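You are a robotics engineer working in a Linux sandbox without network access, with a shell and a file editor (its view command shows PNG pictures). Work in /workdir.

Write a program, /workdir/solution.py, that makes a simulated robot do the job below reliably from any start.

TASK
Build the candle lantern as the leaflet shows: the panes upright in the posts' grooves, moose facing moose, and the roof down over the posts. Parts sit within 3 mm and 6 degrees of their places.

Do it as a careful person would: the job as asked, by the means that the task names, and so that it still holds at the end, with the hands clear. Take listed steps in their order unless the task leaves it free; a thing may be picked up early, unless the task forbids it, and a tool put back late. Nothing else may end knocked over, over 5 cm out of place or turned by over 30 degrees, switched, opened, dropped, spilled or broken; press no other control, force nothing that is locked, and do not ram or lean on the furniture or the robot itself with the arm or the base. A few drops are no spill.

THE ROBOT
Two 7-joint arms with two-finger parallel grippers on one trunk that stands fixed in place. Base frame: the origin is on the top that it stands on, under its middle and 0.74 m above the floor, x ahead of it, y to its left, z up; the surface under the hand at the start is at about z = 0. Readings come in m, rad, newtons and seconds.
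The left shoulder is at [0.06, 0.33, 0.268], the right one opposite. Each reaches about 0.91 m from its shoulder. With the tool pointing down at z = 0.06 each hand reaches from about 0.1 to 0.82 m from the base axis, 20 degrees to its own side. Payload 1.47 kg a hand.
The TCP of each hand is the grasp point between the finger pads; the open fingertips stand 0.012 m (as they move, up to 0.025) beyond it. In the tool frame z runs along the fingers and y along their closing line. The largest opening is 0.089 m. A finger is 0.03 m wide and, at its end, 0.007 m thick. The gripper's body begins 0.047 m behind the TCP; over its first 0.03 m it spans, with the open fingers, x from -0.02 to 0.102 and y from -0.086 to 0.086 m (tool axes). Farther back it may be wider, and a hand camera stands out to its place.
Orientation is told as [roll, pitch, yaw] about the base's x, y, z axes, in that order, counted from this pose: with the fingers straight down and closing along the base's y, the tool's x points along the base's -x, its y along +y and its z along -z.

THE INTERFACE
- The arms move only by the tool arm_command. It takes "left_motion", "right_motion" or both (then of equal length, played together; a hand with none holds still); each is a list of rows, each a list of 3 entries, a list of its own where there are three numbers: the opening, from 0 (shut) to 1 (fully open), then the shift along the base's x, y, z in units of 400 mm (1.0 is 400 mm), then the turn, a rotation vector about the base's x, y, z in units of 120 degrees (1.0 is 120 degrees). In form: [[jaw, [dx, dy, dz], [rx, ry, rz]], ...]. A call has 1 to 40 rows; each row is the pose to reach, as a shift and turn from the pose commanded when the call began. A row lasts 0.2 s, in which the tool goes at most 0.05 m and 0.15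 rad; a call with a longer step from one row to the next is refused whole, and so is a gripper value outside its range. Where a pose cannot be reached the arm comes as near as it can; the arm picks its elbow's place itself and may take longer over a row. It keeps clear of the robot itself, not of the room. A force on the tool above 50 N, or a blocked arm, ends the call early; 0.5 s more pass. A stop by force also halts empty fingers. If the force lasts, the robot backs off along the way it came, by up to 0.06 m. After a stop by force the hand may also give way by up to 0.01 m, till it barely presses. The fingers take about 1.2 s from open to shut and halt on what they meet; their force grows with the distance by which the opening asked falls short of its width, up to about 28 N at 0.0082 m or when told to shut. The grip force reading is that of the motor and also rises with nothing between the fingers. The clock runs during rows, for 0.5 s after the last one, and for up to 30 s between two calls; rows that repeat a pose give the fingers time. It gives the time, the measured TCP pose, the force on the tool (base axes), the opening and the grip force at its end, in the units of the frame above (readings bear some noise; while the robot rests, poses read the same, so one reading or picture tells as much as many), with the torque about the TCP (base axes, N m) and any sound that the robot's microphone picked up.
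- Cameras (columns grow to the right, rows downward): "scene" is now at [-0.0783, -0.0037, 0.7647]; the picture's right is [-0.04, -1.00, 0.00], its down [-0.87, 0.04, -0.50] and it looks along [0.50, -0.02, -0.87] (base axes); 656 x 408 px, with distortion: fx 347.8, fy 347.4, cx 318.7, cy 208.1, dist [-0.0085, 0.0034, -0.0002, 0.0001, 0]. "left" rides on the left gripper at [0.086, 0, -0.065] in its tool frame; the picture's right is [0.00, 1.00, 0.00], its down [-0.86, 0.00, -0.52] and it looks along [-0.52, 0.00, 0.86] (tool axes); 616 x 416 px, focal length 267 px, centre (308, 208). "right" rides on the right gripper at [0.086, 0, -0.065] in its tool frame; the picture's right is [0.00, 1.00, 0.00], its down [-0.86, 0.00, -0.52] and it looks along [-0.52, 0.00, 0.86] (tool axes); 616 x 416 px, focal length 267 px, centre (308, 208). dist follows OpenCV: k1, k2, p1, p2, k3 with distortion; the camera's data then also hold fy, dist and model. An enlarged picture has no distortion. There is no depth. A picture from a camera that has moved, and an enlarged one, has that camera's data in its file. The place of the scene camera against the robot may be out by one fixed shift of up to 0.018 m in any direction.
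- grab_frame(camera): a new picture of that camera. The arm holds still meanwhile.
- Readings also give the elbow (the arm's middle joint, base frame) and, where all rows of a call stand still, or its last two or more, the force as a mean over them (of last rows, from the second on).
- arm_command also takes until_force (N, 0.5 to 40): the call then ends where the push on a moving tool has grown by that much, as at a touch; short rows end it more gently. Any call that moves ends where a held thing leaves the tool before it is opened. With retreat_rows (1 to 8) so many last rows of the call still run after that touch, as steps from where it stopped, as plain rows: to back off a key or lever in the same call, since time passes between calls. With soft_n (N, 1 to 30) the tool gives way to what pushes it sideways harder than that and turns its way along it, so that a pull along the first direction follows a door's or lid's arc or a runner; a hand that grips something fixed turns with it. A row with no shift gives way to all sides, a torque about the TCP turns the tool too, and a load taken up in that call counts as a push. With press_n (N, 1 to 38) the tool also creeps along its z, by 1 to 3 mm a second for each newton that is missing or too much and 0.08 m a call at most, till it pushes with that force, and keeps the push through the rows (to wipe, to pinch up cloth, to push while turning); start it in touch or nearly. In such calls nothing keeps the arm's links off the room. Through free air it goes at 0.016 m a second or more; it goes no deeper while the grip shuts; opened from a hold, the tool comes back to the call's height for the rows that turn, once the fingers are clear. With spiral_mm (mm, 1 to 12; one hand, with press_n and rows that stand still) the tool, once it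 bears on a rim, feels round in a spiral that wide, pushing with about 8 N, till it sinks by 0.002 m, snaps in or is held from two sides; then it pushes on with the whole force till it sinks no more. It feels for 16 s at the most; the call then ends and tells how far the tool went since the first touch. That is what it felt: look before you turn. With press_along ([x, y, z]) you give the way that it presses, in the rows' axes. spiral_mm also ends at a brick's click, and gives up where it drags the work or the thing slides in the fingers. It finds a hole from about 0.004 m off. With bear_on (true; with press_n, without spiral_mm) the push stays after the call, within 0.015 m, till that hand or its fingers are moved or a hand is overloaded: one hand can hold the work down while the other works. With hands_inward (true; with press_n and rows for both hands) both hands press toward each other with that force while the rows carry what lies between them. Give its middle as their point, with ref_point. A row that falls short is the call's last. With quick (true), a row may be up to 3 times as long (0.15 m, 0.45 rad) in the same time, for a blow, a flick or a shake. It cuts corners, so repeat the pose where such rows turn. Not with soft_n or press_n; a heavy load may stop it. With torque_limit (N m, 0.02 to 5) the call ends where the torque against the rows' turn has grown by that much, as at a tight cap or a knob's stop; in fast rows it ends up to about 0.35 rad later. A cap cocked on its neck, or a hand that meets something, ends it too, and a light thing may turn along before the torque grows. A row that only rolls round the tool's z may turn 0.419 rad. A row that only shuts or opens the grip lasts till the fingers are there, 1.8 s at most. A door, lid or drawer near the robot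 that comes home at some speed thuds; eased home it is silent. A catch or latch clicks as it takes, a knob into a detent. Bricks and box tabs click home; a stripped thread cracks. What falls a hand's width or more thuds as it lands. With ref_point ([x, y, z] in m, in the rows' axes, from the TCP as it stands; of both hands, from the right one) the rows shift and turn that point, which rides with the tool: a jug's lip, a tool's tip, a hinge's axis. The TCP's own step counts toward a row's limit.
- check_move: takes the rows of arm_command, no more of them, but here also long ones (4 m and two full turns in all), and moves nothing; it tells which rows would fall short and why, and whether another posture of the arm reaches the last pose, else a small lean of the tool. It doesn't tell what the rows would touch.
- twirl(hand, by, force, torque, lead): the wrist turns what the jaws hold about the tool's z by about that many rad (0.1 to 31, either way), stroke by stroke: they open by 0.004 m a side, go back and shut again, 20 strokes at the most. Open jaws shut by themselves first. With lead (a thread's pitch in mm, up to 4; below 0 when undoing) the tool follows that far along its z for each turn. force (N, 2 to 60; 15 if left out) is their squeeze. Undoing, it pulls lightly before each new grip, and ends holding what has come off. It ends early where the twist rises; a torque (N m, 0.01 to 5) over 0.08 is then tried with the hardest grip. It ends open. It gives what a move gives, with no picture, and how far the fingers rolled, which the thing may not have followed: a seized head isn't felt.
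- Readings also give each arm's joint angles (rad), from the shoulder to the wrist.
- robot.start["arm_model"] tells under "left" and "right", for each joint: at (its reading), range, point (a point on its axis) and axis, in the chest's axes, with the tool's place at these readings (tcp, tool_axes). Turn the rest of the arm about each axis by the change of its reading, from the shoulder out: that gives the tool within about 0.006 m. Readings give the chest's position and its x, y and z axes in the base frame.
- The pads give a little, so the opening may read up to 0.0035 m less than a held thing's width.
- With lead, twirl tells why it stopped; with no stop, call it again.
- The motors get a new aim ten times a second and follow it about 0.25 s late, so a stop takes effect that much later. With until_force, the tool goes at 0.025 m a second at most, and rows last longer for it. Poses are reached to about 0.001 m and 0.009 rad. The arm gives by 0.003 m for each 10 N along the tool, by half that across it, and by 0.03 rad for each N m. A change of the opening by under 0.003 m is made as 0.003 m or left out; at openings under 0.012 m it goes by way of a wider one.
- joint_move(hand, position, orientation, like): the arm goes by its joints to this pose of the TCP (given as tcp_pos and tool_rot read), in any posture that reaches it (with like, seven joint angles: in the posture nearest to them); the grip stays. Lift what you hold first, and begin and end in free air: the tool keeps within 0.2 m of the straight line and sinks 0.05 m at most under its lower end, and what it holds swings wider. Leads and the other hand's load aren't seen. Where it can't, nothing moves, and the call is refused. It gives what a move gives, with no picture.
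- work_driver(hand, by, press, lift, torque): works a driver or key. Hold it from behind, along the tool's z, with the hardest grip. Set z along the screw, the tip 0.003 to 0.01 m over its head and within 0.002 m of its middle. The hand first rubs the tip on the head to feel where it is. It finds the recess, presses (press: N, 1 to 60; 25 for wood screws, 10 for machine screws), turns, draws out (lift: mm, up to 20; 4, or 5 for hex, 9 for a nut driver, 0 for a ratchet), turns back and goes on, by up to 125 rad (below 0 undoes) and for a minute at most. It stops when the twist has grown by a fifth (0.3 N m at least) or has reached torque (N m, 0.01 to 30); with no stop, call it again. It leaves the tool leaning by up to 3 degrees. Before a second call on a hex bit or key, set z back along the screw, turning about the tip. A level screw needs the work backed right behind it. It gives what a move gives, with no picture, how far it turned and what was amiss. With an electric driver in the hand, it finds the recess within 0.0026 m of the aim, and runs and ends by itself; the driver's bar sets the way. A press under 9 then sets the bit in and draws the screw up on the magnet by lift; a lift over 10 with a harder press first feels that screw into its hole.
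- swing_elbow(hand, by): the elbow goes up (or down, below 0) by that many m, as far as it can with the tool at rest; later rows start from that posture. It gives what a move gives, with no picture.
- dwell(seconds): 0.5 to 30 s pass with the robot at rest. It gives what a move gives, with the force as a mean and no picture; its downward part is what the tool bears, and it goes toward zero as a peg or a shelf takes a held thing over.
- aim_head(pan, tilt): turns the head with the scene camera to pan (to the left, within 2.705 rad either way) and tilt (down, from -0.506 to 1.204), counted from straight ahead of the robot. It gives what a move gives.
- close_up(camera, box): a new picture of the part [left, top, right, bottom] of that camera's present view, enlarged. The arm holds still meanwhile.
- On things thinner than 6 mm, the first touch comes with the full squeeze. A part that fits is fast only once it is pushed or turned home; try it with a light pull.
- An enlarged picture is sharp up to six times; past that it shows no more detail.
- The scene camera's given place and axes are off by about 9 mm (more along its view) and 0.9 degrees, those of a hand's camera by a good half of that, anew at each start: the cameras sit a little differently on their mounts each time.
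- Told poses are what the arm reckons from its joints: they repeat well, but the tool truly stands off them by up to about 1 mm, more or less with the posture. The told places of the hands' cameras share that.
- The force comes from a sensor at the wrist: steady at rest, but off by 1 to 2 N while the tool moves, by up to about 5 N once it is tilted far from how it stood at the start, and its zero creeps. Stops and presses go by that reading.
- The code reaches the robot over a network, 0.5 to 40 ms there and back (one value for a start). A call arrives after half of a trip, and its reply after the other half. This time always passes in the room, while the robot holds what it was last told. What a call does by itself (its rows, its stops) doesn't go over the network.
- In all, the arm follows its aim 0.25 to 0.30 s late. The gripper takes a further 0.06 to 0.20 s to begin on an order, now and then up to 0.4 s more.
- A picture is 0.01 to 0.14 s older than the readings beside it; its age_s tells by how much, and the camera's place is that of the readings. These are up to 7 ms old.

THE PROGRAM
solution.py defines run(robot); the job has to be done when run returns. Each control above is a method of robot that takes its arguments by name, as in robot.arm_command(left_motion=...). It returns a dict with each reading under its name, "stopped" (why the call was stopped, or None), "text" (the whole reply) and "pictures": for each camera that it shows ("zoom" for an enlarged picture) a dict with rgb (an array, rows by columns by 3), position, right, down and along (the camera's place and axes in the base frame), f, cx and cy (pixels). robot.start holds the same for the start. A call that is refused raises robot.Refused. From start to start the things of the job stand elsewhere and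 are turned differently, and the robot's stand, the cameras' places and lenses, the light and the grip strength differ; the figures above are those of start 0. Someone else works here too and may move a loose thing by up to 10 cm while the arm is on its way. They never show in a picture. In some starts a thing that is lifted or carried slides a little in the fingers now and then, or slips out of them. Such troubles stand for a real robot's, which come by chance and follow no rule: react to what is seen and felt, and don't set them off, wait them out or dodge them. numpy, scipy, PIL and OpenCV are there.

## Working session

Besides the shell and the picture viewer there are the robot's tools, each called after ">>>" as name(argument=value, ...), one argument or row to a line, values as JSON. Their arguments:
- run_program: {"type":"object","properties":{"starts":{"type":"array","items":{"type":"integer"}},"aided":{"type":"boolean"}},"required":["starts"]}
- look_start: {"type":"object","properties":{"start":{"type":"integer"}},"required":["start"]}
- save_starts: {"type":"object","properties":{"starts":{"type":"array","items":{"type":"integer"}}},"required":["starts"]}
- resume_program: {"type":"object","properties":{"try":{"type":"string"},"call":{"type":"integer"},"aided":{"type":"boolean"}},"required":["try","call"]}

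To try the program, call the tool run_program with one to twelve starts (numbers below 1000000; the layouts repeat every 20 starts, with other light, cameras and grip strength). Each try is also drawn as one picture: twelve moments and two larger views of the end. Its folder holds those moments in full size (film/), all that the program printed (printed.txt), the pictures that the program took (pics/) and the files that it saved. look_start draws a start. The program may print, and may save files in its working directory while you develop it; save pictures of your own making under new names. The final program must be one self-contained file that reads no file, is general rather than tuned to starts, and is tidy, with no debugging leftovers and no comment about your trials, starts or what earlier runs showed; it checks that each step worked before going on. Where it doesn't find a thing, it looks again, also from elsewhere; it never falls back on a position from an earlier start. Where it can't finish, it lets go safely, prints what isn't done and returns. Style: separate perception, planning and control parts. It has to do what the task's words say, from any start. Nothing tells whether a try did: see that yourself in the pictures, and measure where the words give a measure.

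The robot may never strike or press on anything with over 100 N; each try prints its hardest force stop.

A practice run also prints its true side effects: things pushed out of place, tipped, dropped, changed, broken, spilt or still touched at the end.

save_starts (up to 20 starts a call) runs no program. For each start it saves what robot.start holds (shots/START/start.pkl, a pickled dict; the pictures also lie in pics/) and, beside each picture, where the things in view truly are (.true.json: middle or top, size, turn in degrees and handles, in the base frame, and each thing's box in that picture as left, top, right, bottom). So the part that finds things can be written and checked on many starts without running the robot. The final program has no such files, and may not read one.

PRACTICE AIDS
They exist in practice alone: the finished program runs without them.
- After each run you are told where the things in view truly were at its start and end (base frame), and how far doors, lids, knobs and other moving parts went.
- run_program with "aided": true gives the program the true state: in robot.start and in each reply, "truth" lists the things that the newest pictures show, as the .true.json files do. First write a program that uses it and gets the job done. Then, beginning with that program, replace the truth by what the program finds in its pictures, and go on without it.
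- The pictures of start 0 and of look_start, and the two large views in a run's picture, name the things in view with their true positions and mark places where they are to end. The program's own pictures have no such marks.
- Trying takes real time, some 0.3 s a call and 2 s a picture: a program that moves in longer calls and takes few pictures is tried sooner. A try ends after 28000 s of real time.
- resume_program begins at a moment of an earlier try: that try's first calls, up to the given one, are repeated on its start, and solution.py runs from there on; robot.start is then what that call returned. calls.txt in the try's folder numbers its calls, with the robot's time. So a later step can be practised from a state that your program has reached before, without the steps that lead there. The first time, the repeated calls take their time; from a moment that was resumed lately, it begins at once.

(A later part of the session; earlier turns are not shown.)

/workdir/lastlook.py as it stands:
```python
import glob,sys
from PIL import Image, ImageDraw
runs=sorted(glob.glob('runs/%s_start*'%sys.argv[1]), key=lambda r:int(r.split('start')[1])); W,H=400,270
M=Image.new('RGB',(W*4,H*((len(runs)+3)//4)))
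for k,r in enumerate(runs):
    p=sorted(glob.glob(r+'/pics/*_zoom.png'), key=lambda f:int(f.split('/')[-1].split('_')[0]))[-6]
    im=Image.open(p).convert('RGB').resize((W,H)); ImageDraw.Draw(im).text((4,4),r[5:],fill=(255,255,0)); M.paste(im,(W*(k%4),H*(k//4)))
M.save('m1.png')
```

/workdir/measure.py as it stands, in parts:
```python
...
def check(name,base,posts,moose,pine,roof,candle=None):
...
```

>>> run_program(
  starts=[333303,1100,2201,3302,4403,5504,6605,7706,8807,9908,11009],
)

```text
start 333303: the program ran to its end; ended at 491 s after 414 calls; force stops 0; side effects: none; picture: runs/038_start333303/film.png
truly, at the start (base frame, m): lantern base middle [0.369, 0.071, 0.017], turned -180.0 degrees; pillar candle middle [0.223, 0.361, 0.03], turned -104.0 degrees; grooved post middle [0.282, 0.262, 0.075], turned -92.0 degrees; grooved post middle [0.342, 0.26, 0.075], turned -2.0 degrees; grooved post middle [0.28, 0.202, 0.075], turned -2.0 degrees; grooved post middle [0.34, 0.2, 0.075], turned 178.0 degrees; moose pane middle [0.347, -0.122, 0.062], turned -87.0 degrees; pine pane middle [0.353, -0.222, 0.062], turned -87.0 degrees; moose pane middle [0.409, -0.218, 0.062], turned -87.0 degrees; pine pane middle [0.402, -0.118, 0.062], turned -87.0 degrees; copper roof middle [0.208, -0.292, 0.035], turned -56.0 degrees; pane block middle [0.378, -0.17, 0.012], turned -87.0 degrees; lantern leaflet middle [0.55, 0.02, 0.133], turned -90.0 degrees; post block middle [0.311, 0.231, 0.012], turned -92.0 degrees
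truly, at the end (base frame, m): lantern base middle [0.369, 0.071, 0.017], turned -180.0 degrees; grooved post middle [0.323, 0.025, 0.073], turned -179.0 degrees; grooved post middle [0.415, 0.117, 0.073], turned 1.0 degrees; grooved post middle [0.415, 0.025, 0.073], turned -90.0 degrees; grooved post middle [0.323, 0.116, 0.073], turned 90.0 degrees; moose pane middle [0.369, 0.117, 0.078], turned 0.0 degrees; pine pane middle [0.323, 0.071, 0.078], turned -90.0 degrees; moose pane middle [0.37, 0.025, 0.078], turned 0.0 degrees; pine pane middle [0.415, 0.071, 0.078], turned -90.0 degrees; copper roof middle [0.369, 0.072, 0.16], turned 90.0 degrees; filter pad middle [0.351, 0.537, 0.071], turned -90.0 degrees; hollow frame middle [0.351, 0.572, 0.071], turned -90.0 degrees; end plate middle [0.351, 0.502, 0.071], turned -90.0 degrees; filter pad middle [0.351, 0.607, 0.071], turned -90.0 degrees; waffle plate middle [0.351, 0.642, 0.071], turned 90.0 degrees; filter pad middle [0.351, 0.677, 0.071], turned -90.0 degrees
The lantern is built.

start 1100: the program ran to its end; ended at 463 s after 329 calls; force stops 0; side effects: none; picture: runs/038_start1100/film.png
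truly, at the start (base frame, m): lantern base middle [0.344, -0.007, 0.017], turned 77.0 degrees; pillar candle middle [0.524, 0.261, 0.03], turned 84.0 degrees; grooved post middle [0.3, 0.28, 0.075], turned -59.0 degrees; grooved post middle [0.351, 0.311, 0.075], turned 31.0 degrees; grooved post middle [0.331, 0.229, 0.075], turned 31.0 degrees; grooved post middle [0.382, 0.26, 0.075], turned -149.0 degrees; moose pane middle [0.387, -0.234, 0.062], turned -66.0 degrees; pine pane middle [0.427, -0.325, 0.062], turned -66.0 degrees; moose pane middle [0.478, -0.303, 0.062], turned -66.0 degrees; pine pane middle [0.438, -0.211, 0.062], turned -66.0 degrees; copper roof middle [0.231, -0.232, 0.035], turned 81.0 degrees; pane block middle [0.432, -0.268, 0.012], turned -66.0 degrees; lantern leaflet middle [0.641, 0.01, 0.133], turned -89.0 degrees; post block middle [0.341, 0.27, 0.012], turned -59.0 degrees; end plate middle [0.451, 0.502, 0.071], turned -90.0 degrees
truly, at the end (base frame, m): lantern base middle [0.343, -0.008, 0.017], turned 77.0 degrees; pillar candle middle [0.343, -0.008, 0.052], turned -79.0 degrees; grooved post middle [0.398, 0.027, 0.073], turned -12.0 degrees; grooved post middle [0.308, 0.047, 0.073], turned 77.0 degrees; grooved post middle [0.288, -0.042, 0.073], turned 168.0 degrees; moose pane middle [0.298, 0.003, 0.078], turned 77.0 degrees; pine pane middle [0.354, 0.037, 0.078], turned -13.0 degrees; copper roof middle [0.343, -0.007, 0.16], turned 77.0 degrees; pressure gauge middle [0.276, 0.64, 0.021], turned -90.0 degrees; filter pad middle [0.451, 0.537, 0.071], turned -90.0 degrees; hollow frame middle [0.451, 0.572, 0.071], turned -90.0 degrees; end plate middle [0.451, 0.502, 0.071], turned -90.0 degrees; filter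 pad middle [0.451, 0.607, 0.071], turned -90.0 degrees; waffle plate middle [0.451, 0.642, 0.071], turned 90.0 degrees; filter pad middle [0.451, 0.677, 0.071], turned -90.0 degrees; slotted block middle [0.451, 0.59, 0.015], turned -90.0 degrees
The lantern is built.

start 2201: the program ran to its end; ended at 466 s after 329 calls; force stops 0; side effects: none; picture: runs/038_start2201/film.png
truly, at the start (base frame, m): lantern base middle [0.36, 0.036, 0.017], turned 91.0 degrees; pillar candle middle [0.486, 0.109, 0.03], turned 21.0 degrees; grooved post middle [0.401, 0.284, 0.075], turned -103.0 degrees; grooved post middle [0.459, 0.271, 0.075], turned -13.0 degrees; grooved post middle [0.387, 0.226, 0.075], turned -13.0 degrees; grooved post middle [0.446, 0.212, 0.075], turned 167.0 degrees; moose pane middle [0.401, -0.244, 0.062], turned -63.0 degrees; pine pane middle [0.446, -0.333, 0.062], turned -63.0 degrees; moose pane middle [0.495, -0.308, 0.062], turned -63.0 degrees; pine pane middle [0.451, -0.219, 0.062], turned -63.0 degrees; copper roof middle [0.128, -0.127, 0.035], turned 9.0 degrees; post block middle [0.423, 0.248, 0.012], turned -103.0 degrees; lantern leaflet middle [0.641, 0.07, 0.133], turned -95.0 degrees; pane block middle [0.448, -0.276, 0.012], turned -63.0 degrees
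truly, at the end (base frame, m): lantern base middle [0.36, 0.036, 0.017], turned 91.0 degrees; pillar candle middle [0.36, 0.036, 0.052], turned 53.0 degrees; grooved post middle [0.315, -0.011, 0.073], turned -179.0 degrees; grooved post middle [0.405, 0.083, 0.073], turned 2.0 degrees; grooved post middle [0.407, -0.009, 0.073], turned -89.0 degrees; grooved post middle [0.313, 0.08, 0.073], turned 91.0 degrees; moose pane middle [0.407, 0.037, 0.078], turned -89.0 degrees; pine pane middle [0.362, -0.01, 0.078], turned 1.0 degrees; moose pane middle [0.315, 0.035, 0.078], turned 91.0 degrees; pine pane middle [0.36, 0.082, 0.078], turned 2.0 degrees; copper roof middle [0.361, 0.035, 0.16], turned 2.0 degrees; pressure gauge middle [0.276, 0.64, 0.021], turned -90.0 degrees; filter pad middle [0.451, 0.537, 0.071], turned -90.0 degrees; hollow frame middle [0.451, 0.572, 0.071], turned -90.0 degrees; end plate middle [0.451, 0.502, 0.071], turned -90.0 degrees; filter pad middle [0.451, 0.607, 0.071], turned -90.0 degrees
The lantern is built.

start 3302: the program ran to its end; ended at 546 s after 446 calls; force stops 0; side effects: none; picture: runs/038_start3302/film.png
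truly, at the start (base frame, m): lantern base middle [0.173, 0.182, 0.017], turned 53.0 degrees; pillar candle middle [0.432, 0.108, 0.03], turned -107.0 degrees; grooved post middle [0.371, 0.269, 0.075], turned -75.0 degrees; grooved post middle [0.429, 0.284, 0.075], turned 15.0 degrees; grooved post middle [0.386, 0.21, 0.075], turned 15.0 degrees; grooved post middle [0.444, 0.226, 0.075], turned -165.0 degrees; moose pane middle [0.326, -0.146, 0.062], turned -80.0 degrees; pine pane middle [0.344, -0.245, 0.062], turned -80.0 degrees; moose pane middle [0.399, -0.235, 0.062], turned -80.0 degrees; pine pane middle [0.381, -0.136, 0.062], turned -80.0 degrees; copper roof middle [0.195, -0.164, 0.035], turned 145.0 degrees; post block middle [0.408, 0.247, 0.012], turned -75.0 degrees; pane block middle [0.362, -0.191, 0.012], turned -80.0 degrees; lantern leaflet middle [0.609, 0.003, 0.133], turned -89.0 degrees; end plate middle [0.451, 0.502, 0.071], turned -90.0 degrees; filter pad middle [0.451, 0.537, 0.071], turned -90.0 degrees
truly, at the end (base frame, m): lantern base middle [0.174, 0.182, 0.017], turned 53.0 degrees; pillar candle middle [0.174, 0.182, 0.052], turned -100.0 degrees; grooved post middle [0.165, 0.247, 0.073], turned 52.0 degrees; grooved post middle [0.238, 0.19, 0.073], turned -37.0 degrees; grooved post middle [0.109, 0.173, 0.073], turned 142.0 degrees; grooved post middle [0.182, 0.117, 0.073], turned -127.0 degrees; moose pane middle [0.21, 0.153, 0.078], turned -128.0 degrees; pine pane middle [0.146, 0.144, 0.078], turned -38.0 degrees; copper roof middle [0.174, 0.181, 0.16], turned 52.0 degrees; pressure gauge middle [0.276, 0.64, 0.021], turned -90.0 degrees; filter pad middle [0.451, 0.537, 0.071], turned -90.0 degrees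; hollow frame middle [0.451, 0.572, 0.071], turned -90.0 degrees; end plate middle [0.451, 0.502, 0.071], turned -90.0 degrees; filter pad middle [0.451, 0.607, 0.071], turned -90.0 degrees; waffle plate middle [0.451, 0.642, 0.071], turned 90.0 degrees; filter pad middle [0.451, 0.677, 0.071], turned -90.0 degrees
Setback: the moose pane slipped out of the fingers
Setback: the roof slipped out of the fingers
Setback: the left arm was stopped: stopped in row 3 (left hand): the held thing left the tool; the commanded pose is now the measured one
The lantern is built.

start 4403: the program ran to its end; ended at 489 s after 398 calls; force stops 0; side effects: none; picture: runs/038_start4403/film.png
truly, at the start (base frame, m): lantern base middle [0.369, 0.071, 0.017], turned -180.0 degrees; pillar candle middle [0.223, 0.361, 0.03], turned -104.0 degrees; grooved post middle [0.282, 0.262, 0.075], turned -92.0 degrees; grooved post middle [0.342, 0.26, 0.075], turned -2.0 degrees; grooved post middle [0.28, 0.202, 0.075], turned -2.0 degrees; grooved post middle [0.34, 0.2, 0.075], turned 178.0 degrees; moose pane middle [0.347, -0.122, 0.062], turned -87.0 degrees; pine pane middle [0.353, -0.222, 0.062], turned -87.0 degrees; moose pane middle [0.409, -0.218, 0.062], turned -87.0 degrees; pine pane middle [0.402, -0.118, 0.062], turned -87.0 degrees; copper roof middle [0.208, -0.292, 0.035], turned -56.0 degrees; lantern leaflet middle [0.55, 0.02, 0.133], turned -90.0 degrees; post block middle [0.311, 0.231, 0.012], turned -92.0 degrees; pane block middle [0.378, -0.17, 0.012], turned -87.0 degrees; end plate middle [0.351, 0.502, 0.071], turned -90.0 degrees; filter pad middle [0.351, 0.537, 0.071], turned -90.0 degrees
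truly, at the end (base frame, m): lantern base middle [0.369, 0.071, 0.017], turned -180.0 degrees; grooved post middle [0.415, 0.025, 0.073], turned -90.0 degrees; grooved post middle [0.323, 0.117, 0.073], turned 89.0 degrees; grooved post middle [0.323, 0.024, 0.073], turned -178.0 degrees; moose pane middle [0.37, 0.116, 0.078], turned 0.0 degrees; pine pane middle [0.323, 0.071, 0.078], turned -90.0 degrees; pine pane middle [0.416, 0.071, 0.078], turned -91.0 degrees; copper roof middle [0.37, 0.071, 0.16], turned 90.0 degrees; filter pad middle [0.351, 0.537, 0.071], turned -90.0 degrees; hollow frame middle [0.351, 0.572, 0.071], turned -90.0 degrees; end plate middle [0.351, 0.502, 0.071], turned -90.0 degrees; filter pad middle [0.351, 0.607, 0.071], turned -90.0 degrees; waffle plate middle [0.351, 0.642, 0.071], turned 90.0 degrees; filter pad middle [0.351, 0.677, 0.071], turned -90.0 degrees; pressure gauge middle [0.176, 0.64, 0.021], turned -90.0 degrees; slotted block middle [0.351, 0.59, 0.015], turned -90.0 degrees
The lantern is built.

start 5504: the program ran to its end; ended at 523 s after 379 calls; force stops 0; side effects: none; picture: runs/038_start5504/film.png
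truly, at the start (base frame, m): lantern base middle [0.358, 0.018, 0.017], turned 1.0 degrees; pillar candle middle [0.202, 0.049, 0.03], turned 129.0 degrees; grooved post middle [0.301, 0.231, 0.075], turned -120.0 degrees; grooved post middle [0.353, 0.2, 0.075], turned -30.0 degrees; grooved post middle [0.271, 0.179, 0.075], turned -30.0 degrees; grooved post middle [0.323, 0.149, 0.075], turned 150.0 degrees; moose pane middle [0.394, -0.197, 0.062], turned -93.0 degrees; pine pane middle [0.389, -0.296, 0.062], turned -93.0 degrees; moose pane middle [0.444, -0.299, 0.062], turned -93.0 degrees; pine pane middle [0.45, -0.2, 0.062], turned -93.0 degrees; copper roof middle [0.128, -0.174, 0.035], turned -35.0 degrees; lantern leaflet middle [0.561, 0.122, 0.133], turned -91.0 degrees; pane block middle [0.419, -0.248, 0.012], turned -93.0 degrees; post block middle [0.312, 0.19, 0.012], turned -120.0 degrees
truly, at the end (base frame, m): lantern base middle [0.358, 0.018, 0.017], turned 1.0 degrees; grooved post middle [0.313, -0.029, 0.073], turned -178.0 degrees; grooved post middle [0.405, -0.027, 0.073], turned -89.0 degrees; grooved post middle [0.404, 0.064, 0.073], turned 2.0 degrees; grooved post middle [0.312, 0.063, 0.073], turned 88.0 degrees; moose pane middle [0.404, 0.018, 0.078], turned -89.0 degrees; pine pane middle [0.359, -0.028, 0.078], turned 1.0 degrees; moose pane middle [0.312, 0.017, 0.078], turned -90.0 degrees; pine pane middle [0.358, 0.063, 0.078], turned 1.0 degrees; copper roof middle [0.358, 0.019, 0.16], turned -89.0 degrees; filter pad middle [0.401, 0.537, 0.071], turned -90.0 degrees; hollow frame middle [0.401, 0.572, 0.071], turned -90.0 degrees; end plate middle [0.401, 0.502, 0.071], turned -90.0 degrees; filter pad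 middle [0.401, 0.607, 0.071], turned -90.0 degrees; pressure gauge middle [0.226, 0.64, 0.021], turned -90.0 degrees; waffle plate middle [0.401, 0.642, 0.071], turned 90.0 degrees
Setback: the candle is not between the fingers
The lantern is built.

start 6605: the program ran to its end; ended at 470 s after 449 calls; force stops 0; side effects: none; picture: runs/038_start6605/film.png
truly, at the start (base frame, m): lantern base middle [0.397, 0.048, 0.017], turned -89.0 degrees; pillar candle middle [0.173, 0.239, 0.03], turned 166.0 degrees; grooved post middle [0.327, 0.222, 0.075], turned -80.0 degrees; grooved post middle [0.387, 0.232, 0.075], turned 10.0 degrees; grooved post middle [0.337, 0.163, 0.075], turned 10.0 degrees; grooved post middle [0.397, 0.173, 0.075], turned -170.0 degrees; moose pane middle [0.333, -0.258, 0.062], turned -90.0 degrees; pine pane middle [0.334, -0.358, 0.062], turned -90.0 degrees; moose pane middle [0.39, -0.358, 0.062], turned -90.0 degrees; pine pane middle [0.389, -0.258, 0.062], turned -90.0 degrees; copper roof middle [0.22, -0.009, 0.035], turned 1.0 degrees; post block middle [0.362, 0.197, 0.012], turned -80.0 degrees; lantern leaflet middle [0.595, -0.021, 0.133], turned -89.0 degrees; pane block middle [0.361, -0.308, 0.012], turned -90.0 degrees; end plate middle [0.401, 0.452, 0.071], turned -90.0 degrees
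truly, at the end (base frame, m): lantern base middle [0.397, 0.048, 0.017], turned -88.0 degrees; grooved post middle [0.444, 0.003, 0.073], turned -88.0 degrees; grooved post middle [0.442, 0.095, 0.073], turned 1.0 degrees; grooved post middle [0.35, 0.093, 0.073], turned 91.0 degrees; grooved post middle [0.352, 0.001, 0.073], turned -178.0 degrees; moose pane middle [0.443, 0.05, 0.078], turned -89.0 degrees; moose pane middle [0.351, 0.047, 0.078], turned 92.0 degrees; pine pane middle [0.395, 0.094, 0.078], turned 2.0 degrees; copper roof middle [0.397, 0.049, 0.16], turned 2.0 degrees; hollow frame middle [0.401, 0.522, 0.071], turned -90.0 degrees; filter pad middle [0.401, 0.557, 0.071], turned -90.0 degrees; pressure gauge middle [0.226, 0.59, 0.021], turned -90.0 degrees; filter pad middle [0.401, 0.487, 0.071], turned -90.0 degrees; waffle plate middle [0.401, 0.592, 0.071], turned 90.0 degrees; filter pad middle [0.401, 0.627, 0.071], turned -90.0 degrees; end plate middle [0.401, 0.452, 0.071], turned -90.0 degrees
The lantern is built.

start 7706: the program ran to its end; ended at 474 s after 353 calls; force stops 0; side effects: none; picture: runs/038_start7706/film.png
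truly, at the start (base frame, m): lantern base middle [0.382, 0.052, 0.017], turned 65.0 degrees; pillar candle middle [0.235, 0.155, 0.03], turned -72.0 degrees; grooved post middle [0.346, 0.315, 0.075], turned -71.0 degrees; grooved post middle [0.403, 0.334, 0.075], turned 19.0 degrees; grooved post middle [0.365, 0.258, 0.075], turned 19.0 degrees; grooved post middle [0.422, 0.277, 0.075], turned -161.0 degrees; moose pane middle [0.379, -0.184, 0.062], turned -109.0 degrees; pine pane middle [0.346, -0.279, 0.062], turned -109.0 degrees; moose pane middle [0.399, -0.297, 0.062], turned -109.0 degrees; pine pane middle [0.432, -0.202, 0.062], turned -109.0 degrees; copper roof middle [0.115, -0.183, 0.035], turned -71.0 degrees; lantern leaflet middle [0.591, 0.082, 0.133], turned -92.0 degrees; post block middle [0.384, 0.296, 0.012], turned -71.0 degrees; pane block middle [0.389, -0.241, 0.012], turned -109.0 degrees; end plate middle [0.401, 0.552, 0.071], turned -90.0 degrees; filter pad middle [0.401, 0.587, 0.071], turned -90.0 degrees
truly, at the end (base frame, m): lantern base middle [0.383, 0.052, 0.017], turned 65.0 degrees; grooved post middle [0.322, 0.03, 0.073], turned 154.0 degrees; grooved post middle [0.361, 0.113, 0.073], turned 65.0 degrees; grooved post middle [0.444, 0.074, 0.073], turned -25.0 degrees; grooved post middle [0.405, -0.01, 0.073], turned -115.0 degrees; pine pane middle [0.364, 0.01, 0.078], turned 155.0 degrees; moose pane middle [0.342, 0.071, 0.078], turned -115.0 degrees; pine pane middle [0.403, 0.093, 0.078], turned 155.0 degrees; copper roof middle [0.383, 0.051, 0.16], turned 155.0 degrees; end plate middle [0.401, 0.552, 0.071], turned -90.0 degrees; filter pad middle [0.401, 0.587, 0.071], turned -90.0 degrees;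 hollow frame middle [0.401, 0.622, 0.071], turned -90.0 degrees; filter pad middle [0.401, 0.657, 0.071], turned -90.0 degrees; pressure gauge middle [0.226, 0.69, 0.021], turned -90.0 degrees; waffle plate middle [0.401, 0.692, 0.071], turned 90.0 degrees; filter pad middle [0.401, 0.727, 0.071], turned -90.0 degrees
The lantern is built.

start 8807: the program ran to its end; ended at 485 s after 369 calls; force stops 0; side effects: none; picture: runs/038_start8807/film.png
truly, at the start (base frame, m): lantern base middle [0.179, 0.084, 0.017], turned -49.0 degrees; pillar candle middle [0.375, -0.077, 0.03], turned 78.0 degrees; grooved post middle [0.288, 0.336, 0.075], turned -118.0 degrees; grooved post middle [0.341, 0.308, 0.075], turned -28.0 degrees; grooved post middle [0.26, 0.283, 0.075], turned -28.0 degrees; grooved post middle [0.313, 0.255, 0.075], turned 152.0 degrees; moose pane middle [0.27, -0.185, 0.062], turned -82.0 degrees; pine pane middle [0.283, -0.284, 0.062], turned -82.0 degrees; moose pane middle [0.338, -0.276, 0.062], turned -82.0 degrees; pine pane middle [0.325, -0.177, 0.062], turned -82.0 degrees; copper roof middle [0.055, -0.145, 0.035], turned -116.0 degrees; lantern leaflet middle [0.549, 0.052, 0.133], turned -88.0 degrees; pane block middle [0.304, -0.23, 0.012], turned -82.0 degrees; post block middle [0.301, 0.296, 0.012], turned -118.0 degrees; end plate middle [0.351, 0.552, 0.071], turned -90.0 degrees
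truly, at the end (base frame, m): lantern base middle [0.179, 0.084, 0.017], turned -49.0 degrees; pillar candle middle [0.179, 0.084, 0.052], turned -32.0 degrees; grooved post middle [0.174, 0.019, 0.073], turned -141.0 degrees; grooved post middle [0.244, 0.079, 0.073], turned -51.0 degrees; grooved post middle [0.114, 0.089, 0.073], turned 130.0 degrees; pine pane middle [0.145, 0.055, 0.078], turned -50.0 degrees; moose pane middle [0.209, 0.049, 0.078], turned 41.0 degrees; copper roof middle [0.179, 0.084, 0.16], turned -139.0 degrees; end plate middle [0.351, 0.552, 0.071], turned -90.0 degrees; filter pad middle [0.351, 0.587, 0.071], turned -90.0 degrees; hollow frame middle [0.351, 0.622, 0.071], turned -90.0 degrees; filter pad middle [0.351, 0.657, 0.071], turned -90.0 degrees; waffle plate middle [0.351, 0.692, 0.071], turned 90.0 degrees; filter pad middle [0.351, 0.727, 0.071], turned -90.0 degrees; pressure gauge middle [0.176, 0.69, 0.021], turned -90.0 degrees; slotted block middle [0.351, 0.64, 0.015], turned -90.0 degrees
The lantern is built.

start 9908: the program ran to its end; ended at 473 s after 331 calls; force stops 0; side effects: none; picture: runs/038_start9908/film.png
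truly, at the start (base frame, m): lantern base middle [0.356, 0.063, 0.017], turned 65.0 degrees; pillar candle middle [0.232, -0.006, 0.03], turned -83.0 degrees; grooved post middle [0.224, 0.258, 0.075], turned -94.0 degrees; grooved post middle [0.284, 0.254, 0.075], turned -4.0 degrees; grooved post middle [0.22, 0.198, 0.075], turned -4.0 degrees; grooved post middle [0.28, 0.194, 0.075], turned 176.0 degrees; moose pane middle [0.355, -0.113, 0.062], turned -97.0 degrees; pine pane middle [0.344, -0.212, 0.062], turned -97.0 degrees; moose pane middle [0.399, -0.218, 0.062], turned -97.0 degrees; pine pane middle [0.411, -0.119, 0.062], turned -97.0 degrees; copper roof middle [0.179, -0.131, 0.035], turned -46.0 degrees; lantern leaflet middle [0.563, -0.044, 0.133], turned -93.0 degrees; pane block middle [0.377, -0.165, 0.012], turned -97.0 degrees; post block middle [0.252, 0.226, 0.012], turned -94.0 degrees; end plate middle [0.401, 0.552, 0.071], turned -90.0 degrees
truly, at the end (base frame, m): lantern base middle [0.356, 0.063, 0.017], turned 65.0 degrees; grooved post middle [0.378, 0.002, 0.073], turned -114.0 degrees; grooved post middle [0.417, 0.085, 0.073], turned -25.0 degrees; grooved post middle [0.334, 0.125, 0.073], turned 65.0 degrees; grooved post middle [0.294, 0.041, 0.073], turned 156.0 degrees; moose pane middle [0.376, 0.105, 0.078], turned -26.0 degrees; pine pane middle [0.314, 0.084, 0.078], turned -116.0 degrees; moose pane middle [0.336, 0.022, 0.078], turned 154.0 degrees; pine pane middle [0.398, 0.044, 0.078], turned 64.0 degrees; copper roof middle [0.356, 0.064, 0.16], turned -25.0 degrees; end plate middle [0.401, 0.552, 0.071], turned -90.0 degrees; filter pad middle [0.401, 0.587, 0.071], turned -90.0 degrees; hollow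 frame middle [0.401, 0.622, 0.071], turned -90.0 degrees; filter pad middle [0.401, 0.657, 0.071], turned -90.0 degrees; pressure gauge middle [0.226, 0.69, 0.021], turned -90.0 degrees; waffle plate middle [0.401, 0.692, 0.071], turned 90.0 degrees
The lantern is built.

start 11009: the program ran to its end; ended at 461 s after 342 calls; force stops 0; side effects: none; picture: runs/038_start11009/film.png
truly, at the start (base frame, m): lantern base middle [0.36, 0.062, 0.017], turned 53.0 degrees; pillar candle middle [0.505, -0.142, 0.03], turned 119.0 degrees; grooved post middle [0.258, 0.252, 0.075], turned -82.0 degrees; grooved post middle [0.318, 0.26, 0.075], turned 8.0 degrees; grooved post middle [0.267, 0.192, 0.075], turned 8.0 degrees; grooved post middle [0.326, 0.201, 0.075], turned -172.0 degrees; moose pane middle [0.34, -0.179, 0.062], turned -104.0 degrees; pine pane middle [0.316, -0.277, 0.062], turned -104.0 degrees; moose pane middle [0.371, -0.29, 0.062], turned -104.0 degrees; pine pane middle [0.394, -0.192, 0.062], turned -104.0 degrees; copper roof middle [0.171, -0.174, 0.035], turned 125.0 degrees; pane block middle [0.355, -0.235, 0.012], turned -104.0 degrees; post block middle [0.292, 0.226, 0.012], turned -82.0 degrees; lantern leaflet middle [0.65, 0.02, 0.133], turned -90.0 degrees; end plate middle [0.451, 0.502, 0.071], turned -90.0 degrees
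truly, at the end (base frame, m): lantern base middle [0.36, 0.062, 0.017], turned 53.0 degrees; pillar candle middle [0.36, 0.062, 0.052], turned 22.0 degrees; grooved post middle [0.295, 0.054, 0.073], turned 143.0 degrees; grooved post middle [0.424, 0.071, 0.073], turned -38.0 degrees; grooved post middle [0.351, 0.127, 0.073], turned 53.0 degrees; grooved post middle [0.368, -0.002, 0.073], turned -127.0 degrees; moose pane middle [0.397, 0.035, 0.078], turned -128.0 degrees; pine pane middle [0.332, 0.027, 0.078], turned -37.0 degrees; moose pane middle [0.323, 0.091, 0.078], turned -127.0 degrees; pine pane middle [0.388, 0.1, 0.078], turned -37.0 degrees; copper roof middle [0.36, 0.062, 0.16], turned -127.0 degrees; pressure gauge middle [0.276, 0.64, 0.021], turned -90.0 degrees; filter pad middle [0.451, 0.537, 0.071], turned -90.0 degrees; hollow frame middle [0.451, 0.572, 0.071], turned -90.0 degrees; end plate middle [0.451, 0.502, 0.071], turned -90.0 degrees; filter pad middle [0.451, 0.607, 0.071], turned -90.0 degrees
The lantern is built.
```

```bash
cd /workdir; sed -n 1,12p measure.py > measure38.py; cat >> measure38.py <<'E'
check(333303,(369,71,-180),[(323,25,-179),(415,117,1),(415,25,-90),(323,116,90)],[(369,117,0),(370,25,0)],[(323,71,-90),(415,71,-90)],(369,72,90))
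check(1100,(343,-8,77),[(398,27,-12),(308,47,77),(288,-42,168)],[(298,3,77)],[(354,37,-13)],(343,-7,77),(343,-8))
check(2201,(360,36,91),[(315,-11,-179),(405,83,2),(407,-9,-89),(313,80,91)],[(407,37,-89),(315,35,91)],[(362,-10,1),(360,82,2)],(361,35,2),(360,36))
check(3302,(174,182,53),[(165,247,52),(238,190,-37),(109,173,142),(182,117,-127)],[(210,153,-128)],[(146,144,-38)],(174,181,52),(174,182))
check(4403,(369,71,-180),[(415,25,-90),(323,117,89),(323,24,-178)],[(370,116,0)],[(323,71,-90),(416,71,-91)],(370,71,90))
check(5504,(358,18,1),[(313,-29,-178),(405,-27,-89),(404,64,2),(312,63,88)],[(404,18,-89),(312,17,-90)],[(359,-28,1),(358,63,1)],(358,19,-89))
check(6605,(397,48,-88),[(444,3,-88),(442,95,1),(350,93,91),(352,1,-178)],[(443,50,-89),(351,47,92)],[(395,94,2)],(397,49,2))
check(7706,(383,52,65),[(322,30,154),(361,113,65),(444,74,-25),(405,-10,-115)],[(342,71,-115)],[(364,10,155),(403,93,155)],(383,51,155))
check(8807,(179,84,-49),[(174,19,-141),(244,79,-51),(114,89,130)],[(209,49,41)],[(145,55,-50)],(179,84,-139),(179,84))
check(9908,(356,63,65),[(378,2,-114),(417,85,-25),(334,125,65),(294,41,156)],[(376,105,-26),(336,22,154)],[(314,84,-116),(398,44,64)],(356,64,-25))
check(11009,(360,62,53),[(295,54,143),(424,71,-38),(351,127,53),(368,-2,-127)],[(397,35,-128),(323,91,-127)],[(332,27,-37),(388,100,-37)],(360,62,-127),(360,62))
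E
python3 measure38.py; python3 lastlook.py 038; grep -n -i "left the tool" -B4 -A6 runs/038_start3302/calls.txt | cut -c1-170 | tail -40
```

```text
333303 worst 1.0 mm, 1 deg like faces like: True
1100 worst 1.0 mm, 1 deg like faces like: True
2201 worst 1.4 mm, 1 deg like faces like: True
3302 worst 1.5 mm, 1 deg like faces like: True
4403 worst 1.4 mm, 1 deg like faces like: True
5504 worst 1.3 mm, 3 deg like faces like: True
6605 worst 1.0 mm, 1 deg like faces like: True
7706 worst 1.0 mm, 1 deg like faces like: True
8807 worst 1.4 mm, 2 deg like faces like: True
9908 worst 1.6 mm, 1 deg like faces like: True
11009 worst 1.8 mm, 1 deg like faces like: True
```

View /workdir/m1.png

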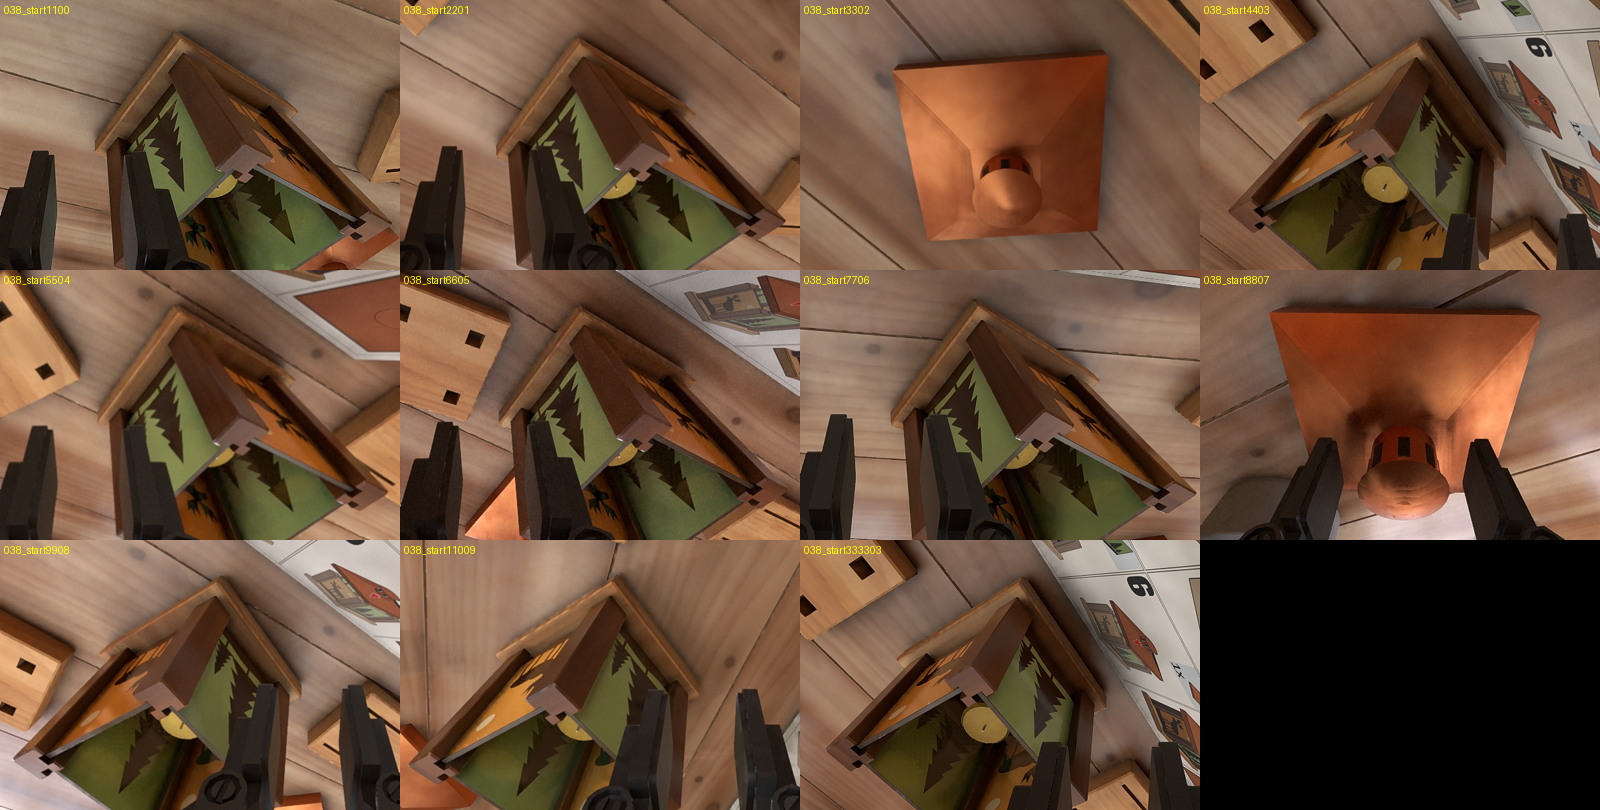

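View /workdir/runs/038_start3302/film.png

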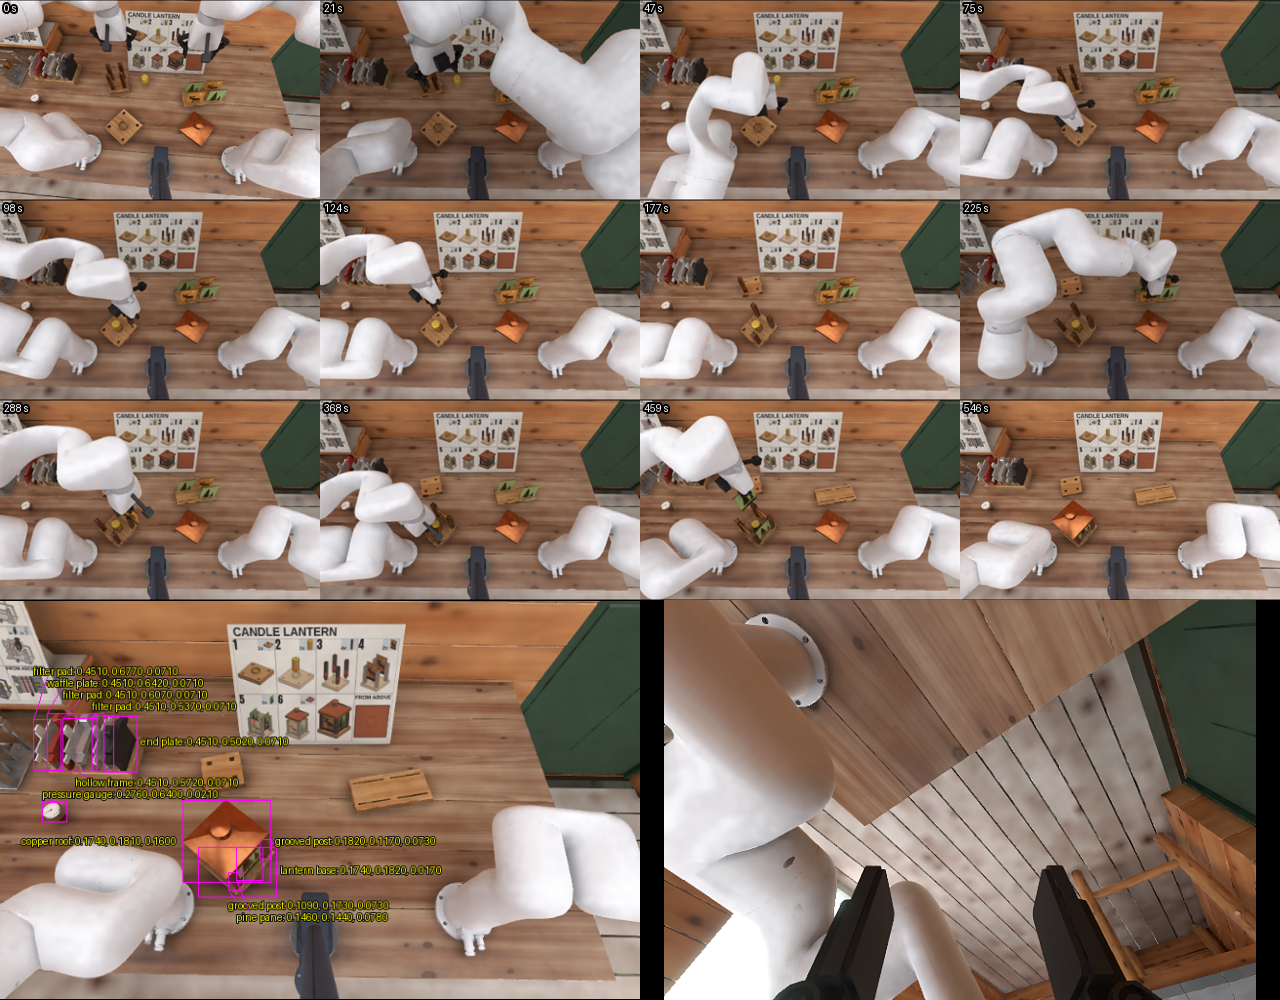

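```bash
cd /workdir; python3 - <<'E'
import glob
from PIL import Image, ImageDraw
W,H=400,270; M=Image.new('RGB',(W*4,H*3))
def pics(r): return sorted(glob.glob(f'runs/038_start{r}/pics/*_zoom.png'), key=lambda f:int(f.split('/')[-1].split('_')[0]))
L=[('3302',p) for p in pics(3302)[-13:-5]]+[('8807',p) for p in pics(8807)[-10:-6]]
for k,(r,p) in enumerate(L):
    im=Image.open(p).convert('RGB').resize((W,H)); ImageDraw.Draw(im).text((4,4),r+' '+p.split('/')[-1],fill=(255,255,0)); M.paste(im,(W*(k%4),H*(k//4)))
M.save('m2.png')
E
tail -62 runs/038_start3302/calls.txt | head -44 | cut -c1-150; cat runs/038_start3302/printed.txt
```

```text
385 465.2 s close_up
386 467.1 s arm_command
387 468.8 s arm_command
388 470.7 s arm_command
389 472.8 s arm_command
390 474.3 s arm_command
391 480.5 s arm_command
392 481.9 s arm_command
393 483.2 s arm_command
394 483.2 s check_move
395 485.2 s arm_command
396 485.2 s close_up
397 485.4 s check_move
398 487.7 s arm_command
399 487.7 s close_up
400 488.0 s check_move
401 488.1 s check_move
402 491.5 s arm_command
403 491.5 s close_up
404 492.4 s check_move
405 492.4 s check_move
406 494.4 s arm_command
407 497.1 s arm_command
408 497.1 s close_up
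409 498.9 s arm_command
410 501.1 s arm_command
411 501.2 s check_move
412 502.2 s arm_command
413 502.2 s check_move
414 508.1 s arm_command
415 508.2 s close_up
416 508.4 s close_up
417 508.6 s check_move
418 511.9 s arm_command
419 511.9 s close_up
420 512.8 s check_move
421 512.9 s check_move
422 514.1 s arm_command
423 514.1 s close_up
424 514.8 s check_move
425 514.8 s check_move
426 516.7 s arm_command
427 519.6 s arm_command
428 519.7 s close_up
Setback: the moose pane slipped out of the fingers
Setback: the roof slipped out of the fingers
Setback: the left arm was stopped: stopped in row 3 (left hand): the held thing left the tool; the commanded pose is now the measured one
The lantern is built.
```

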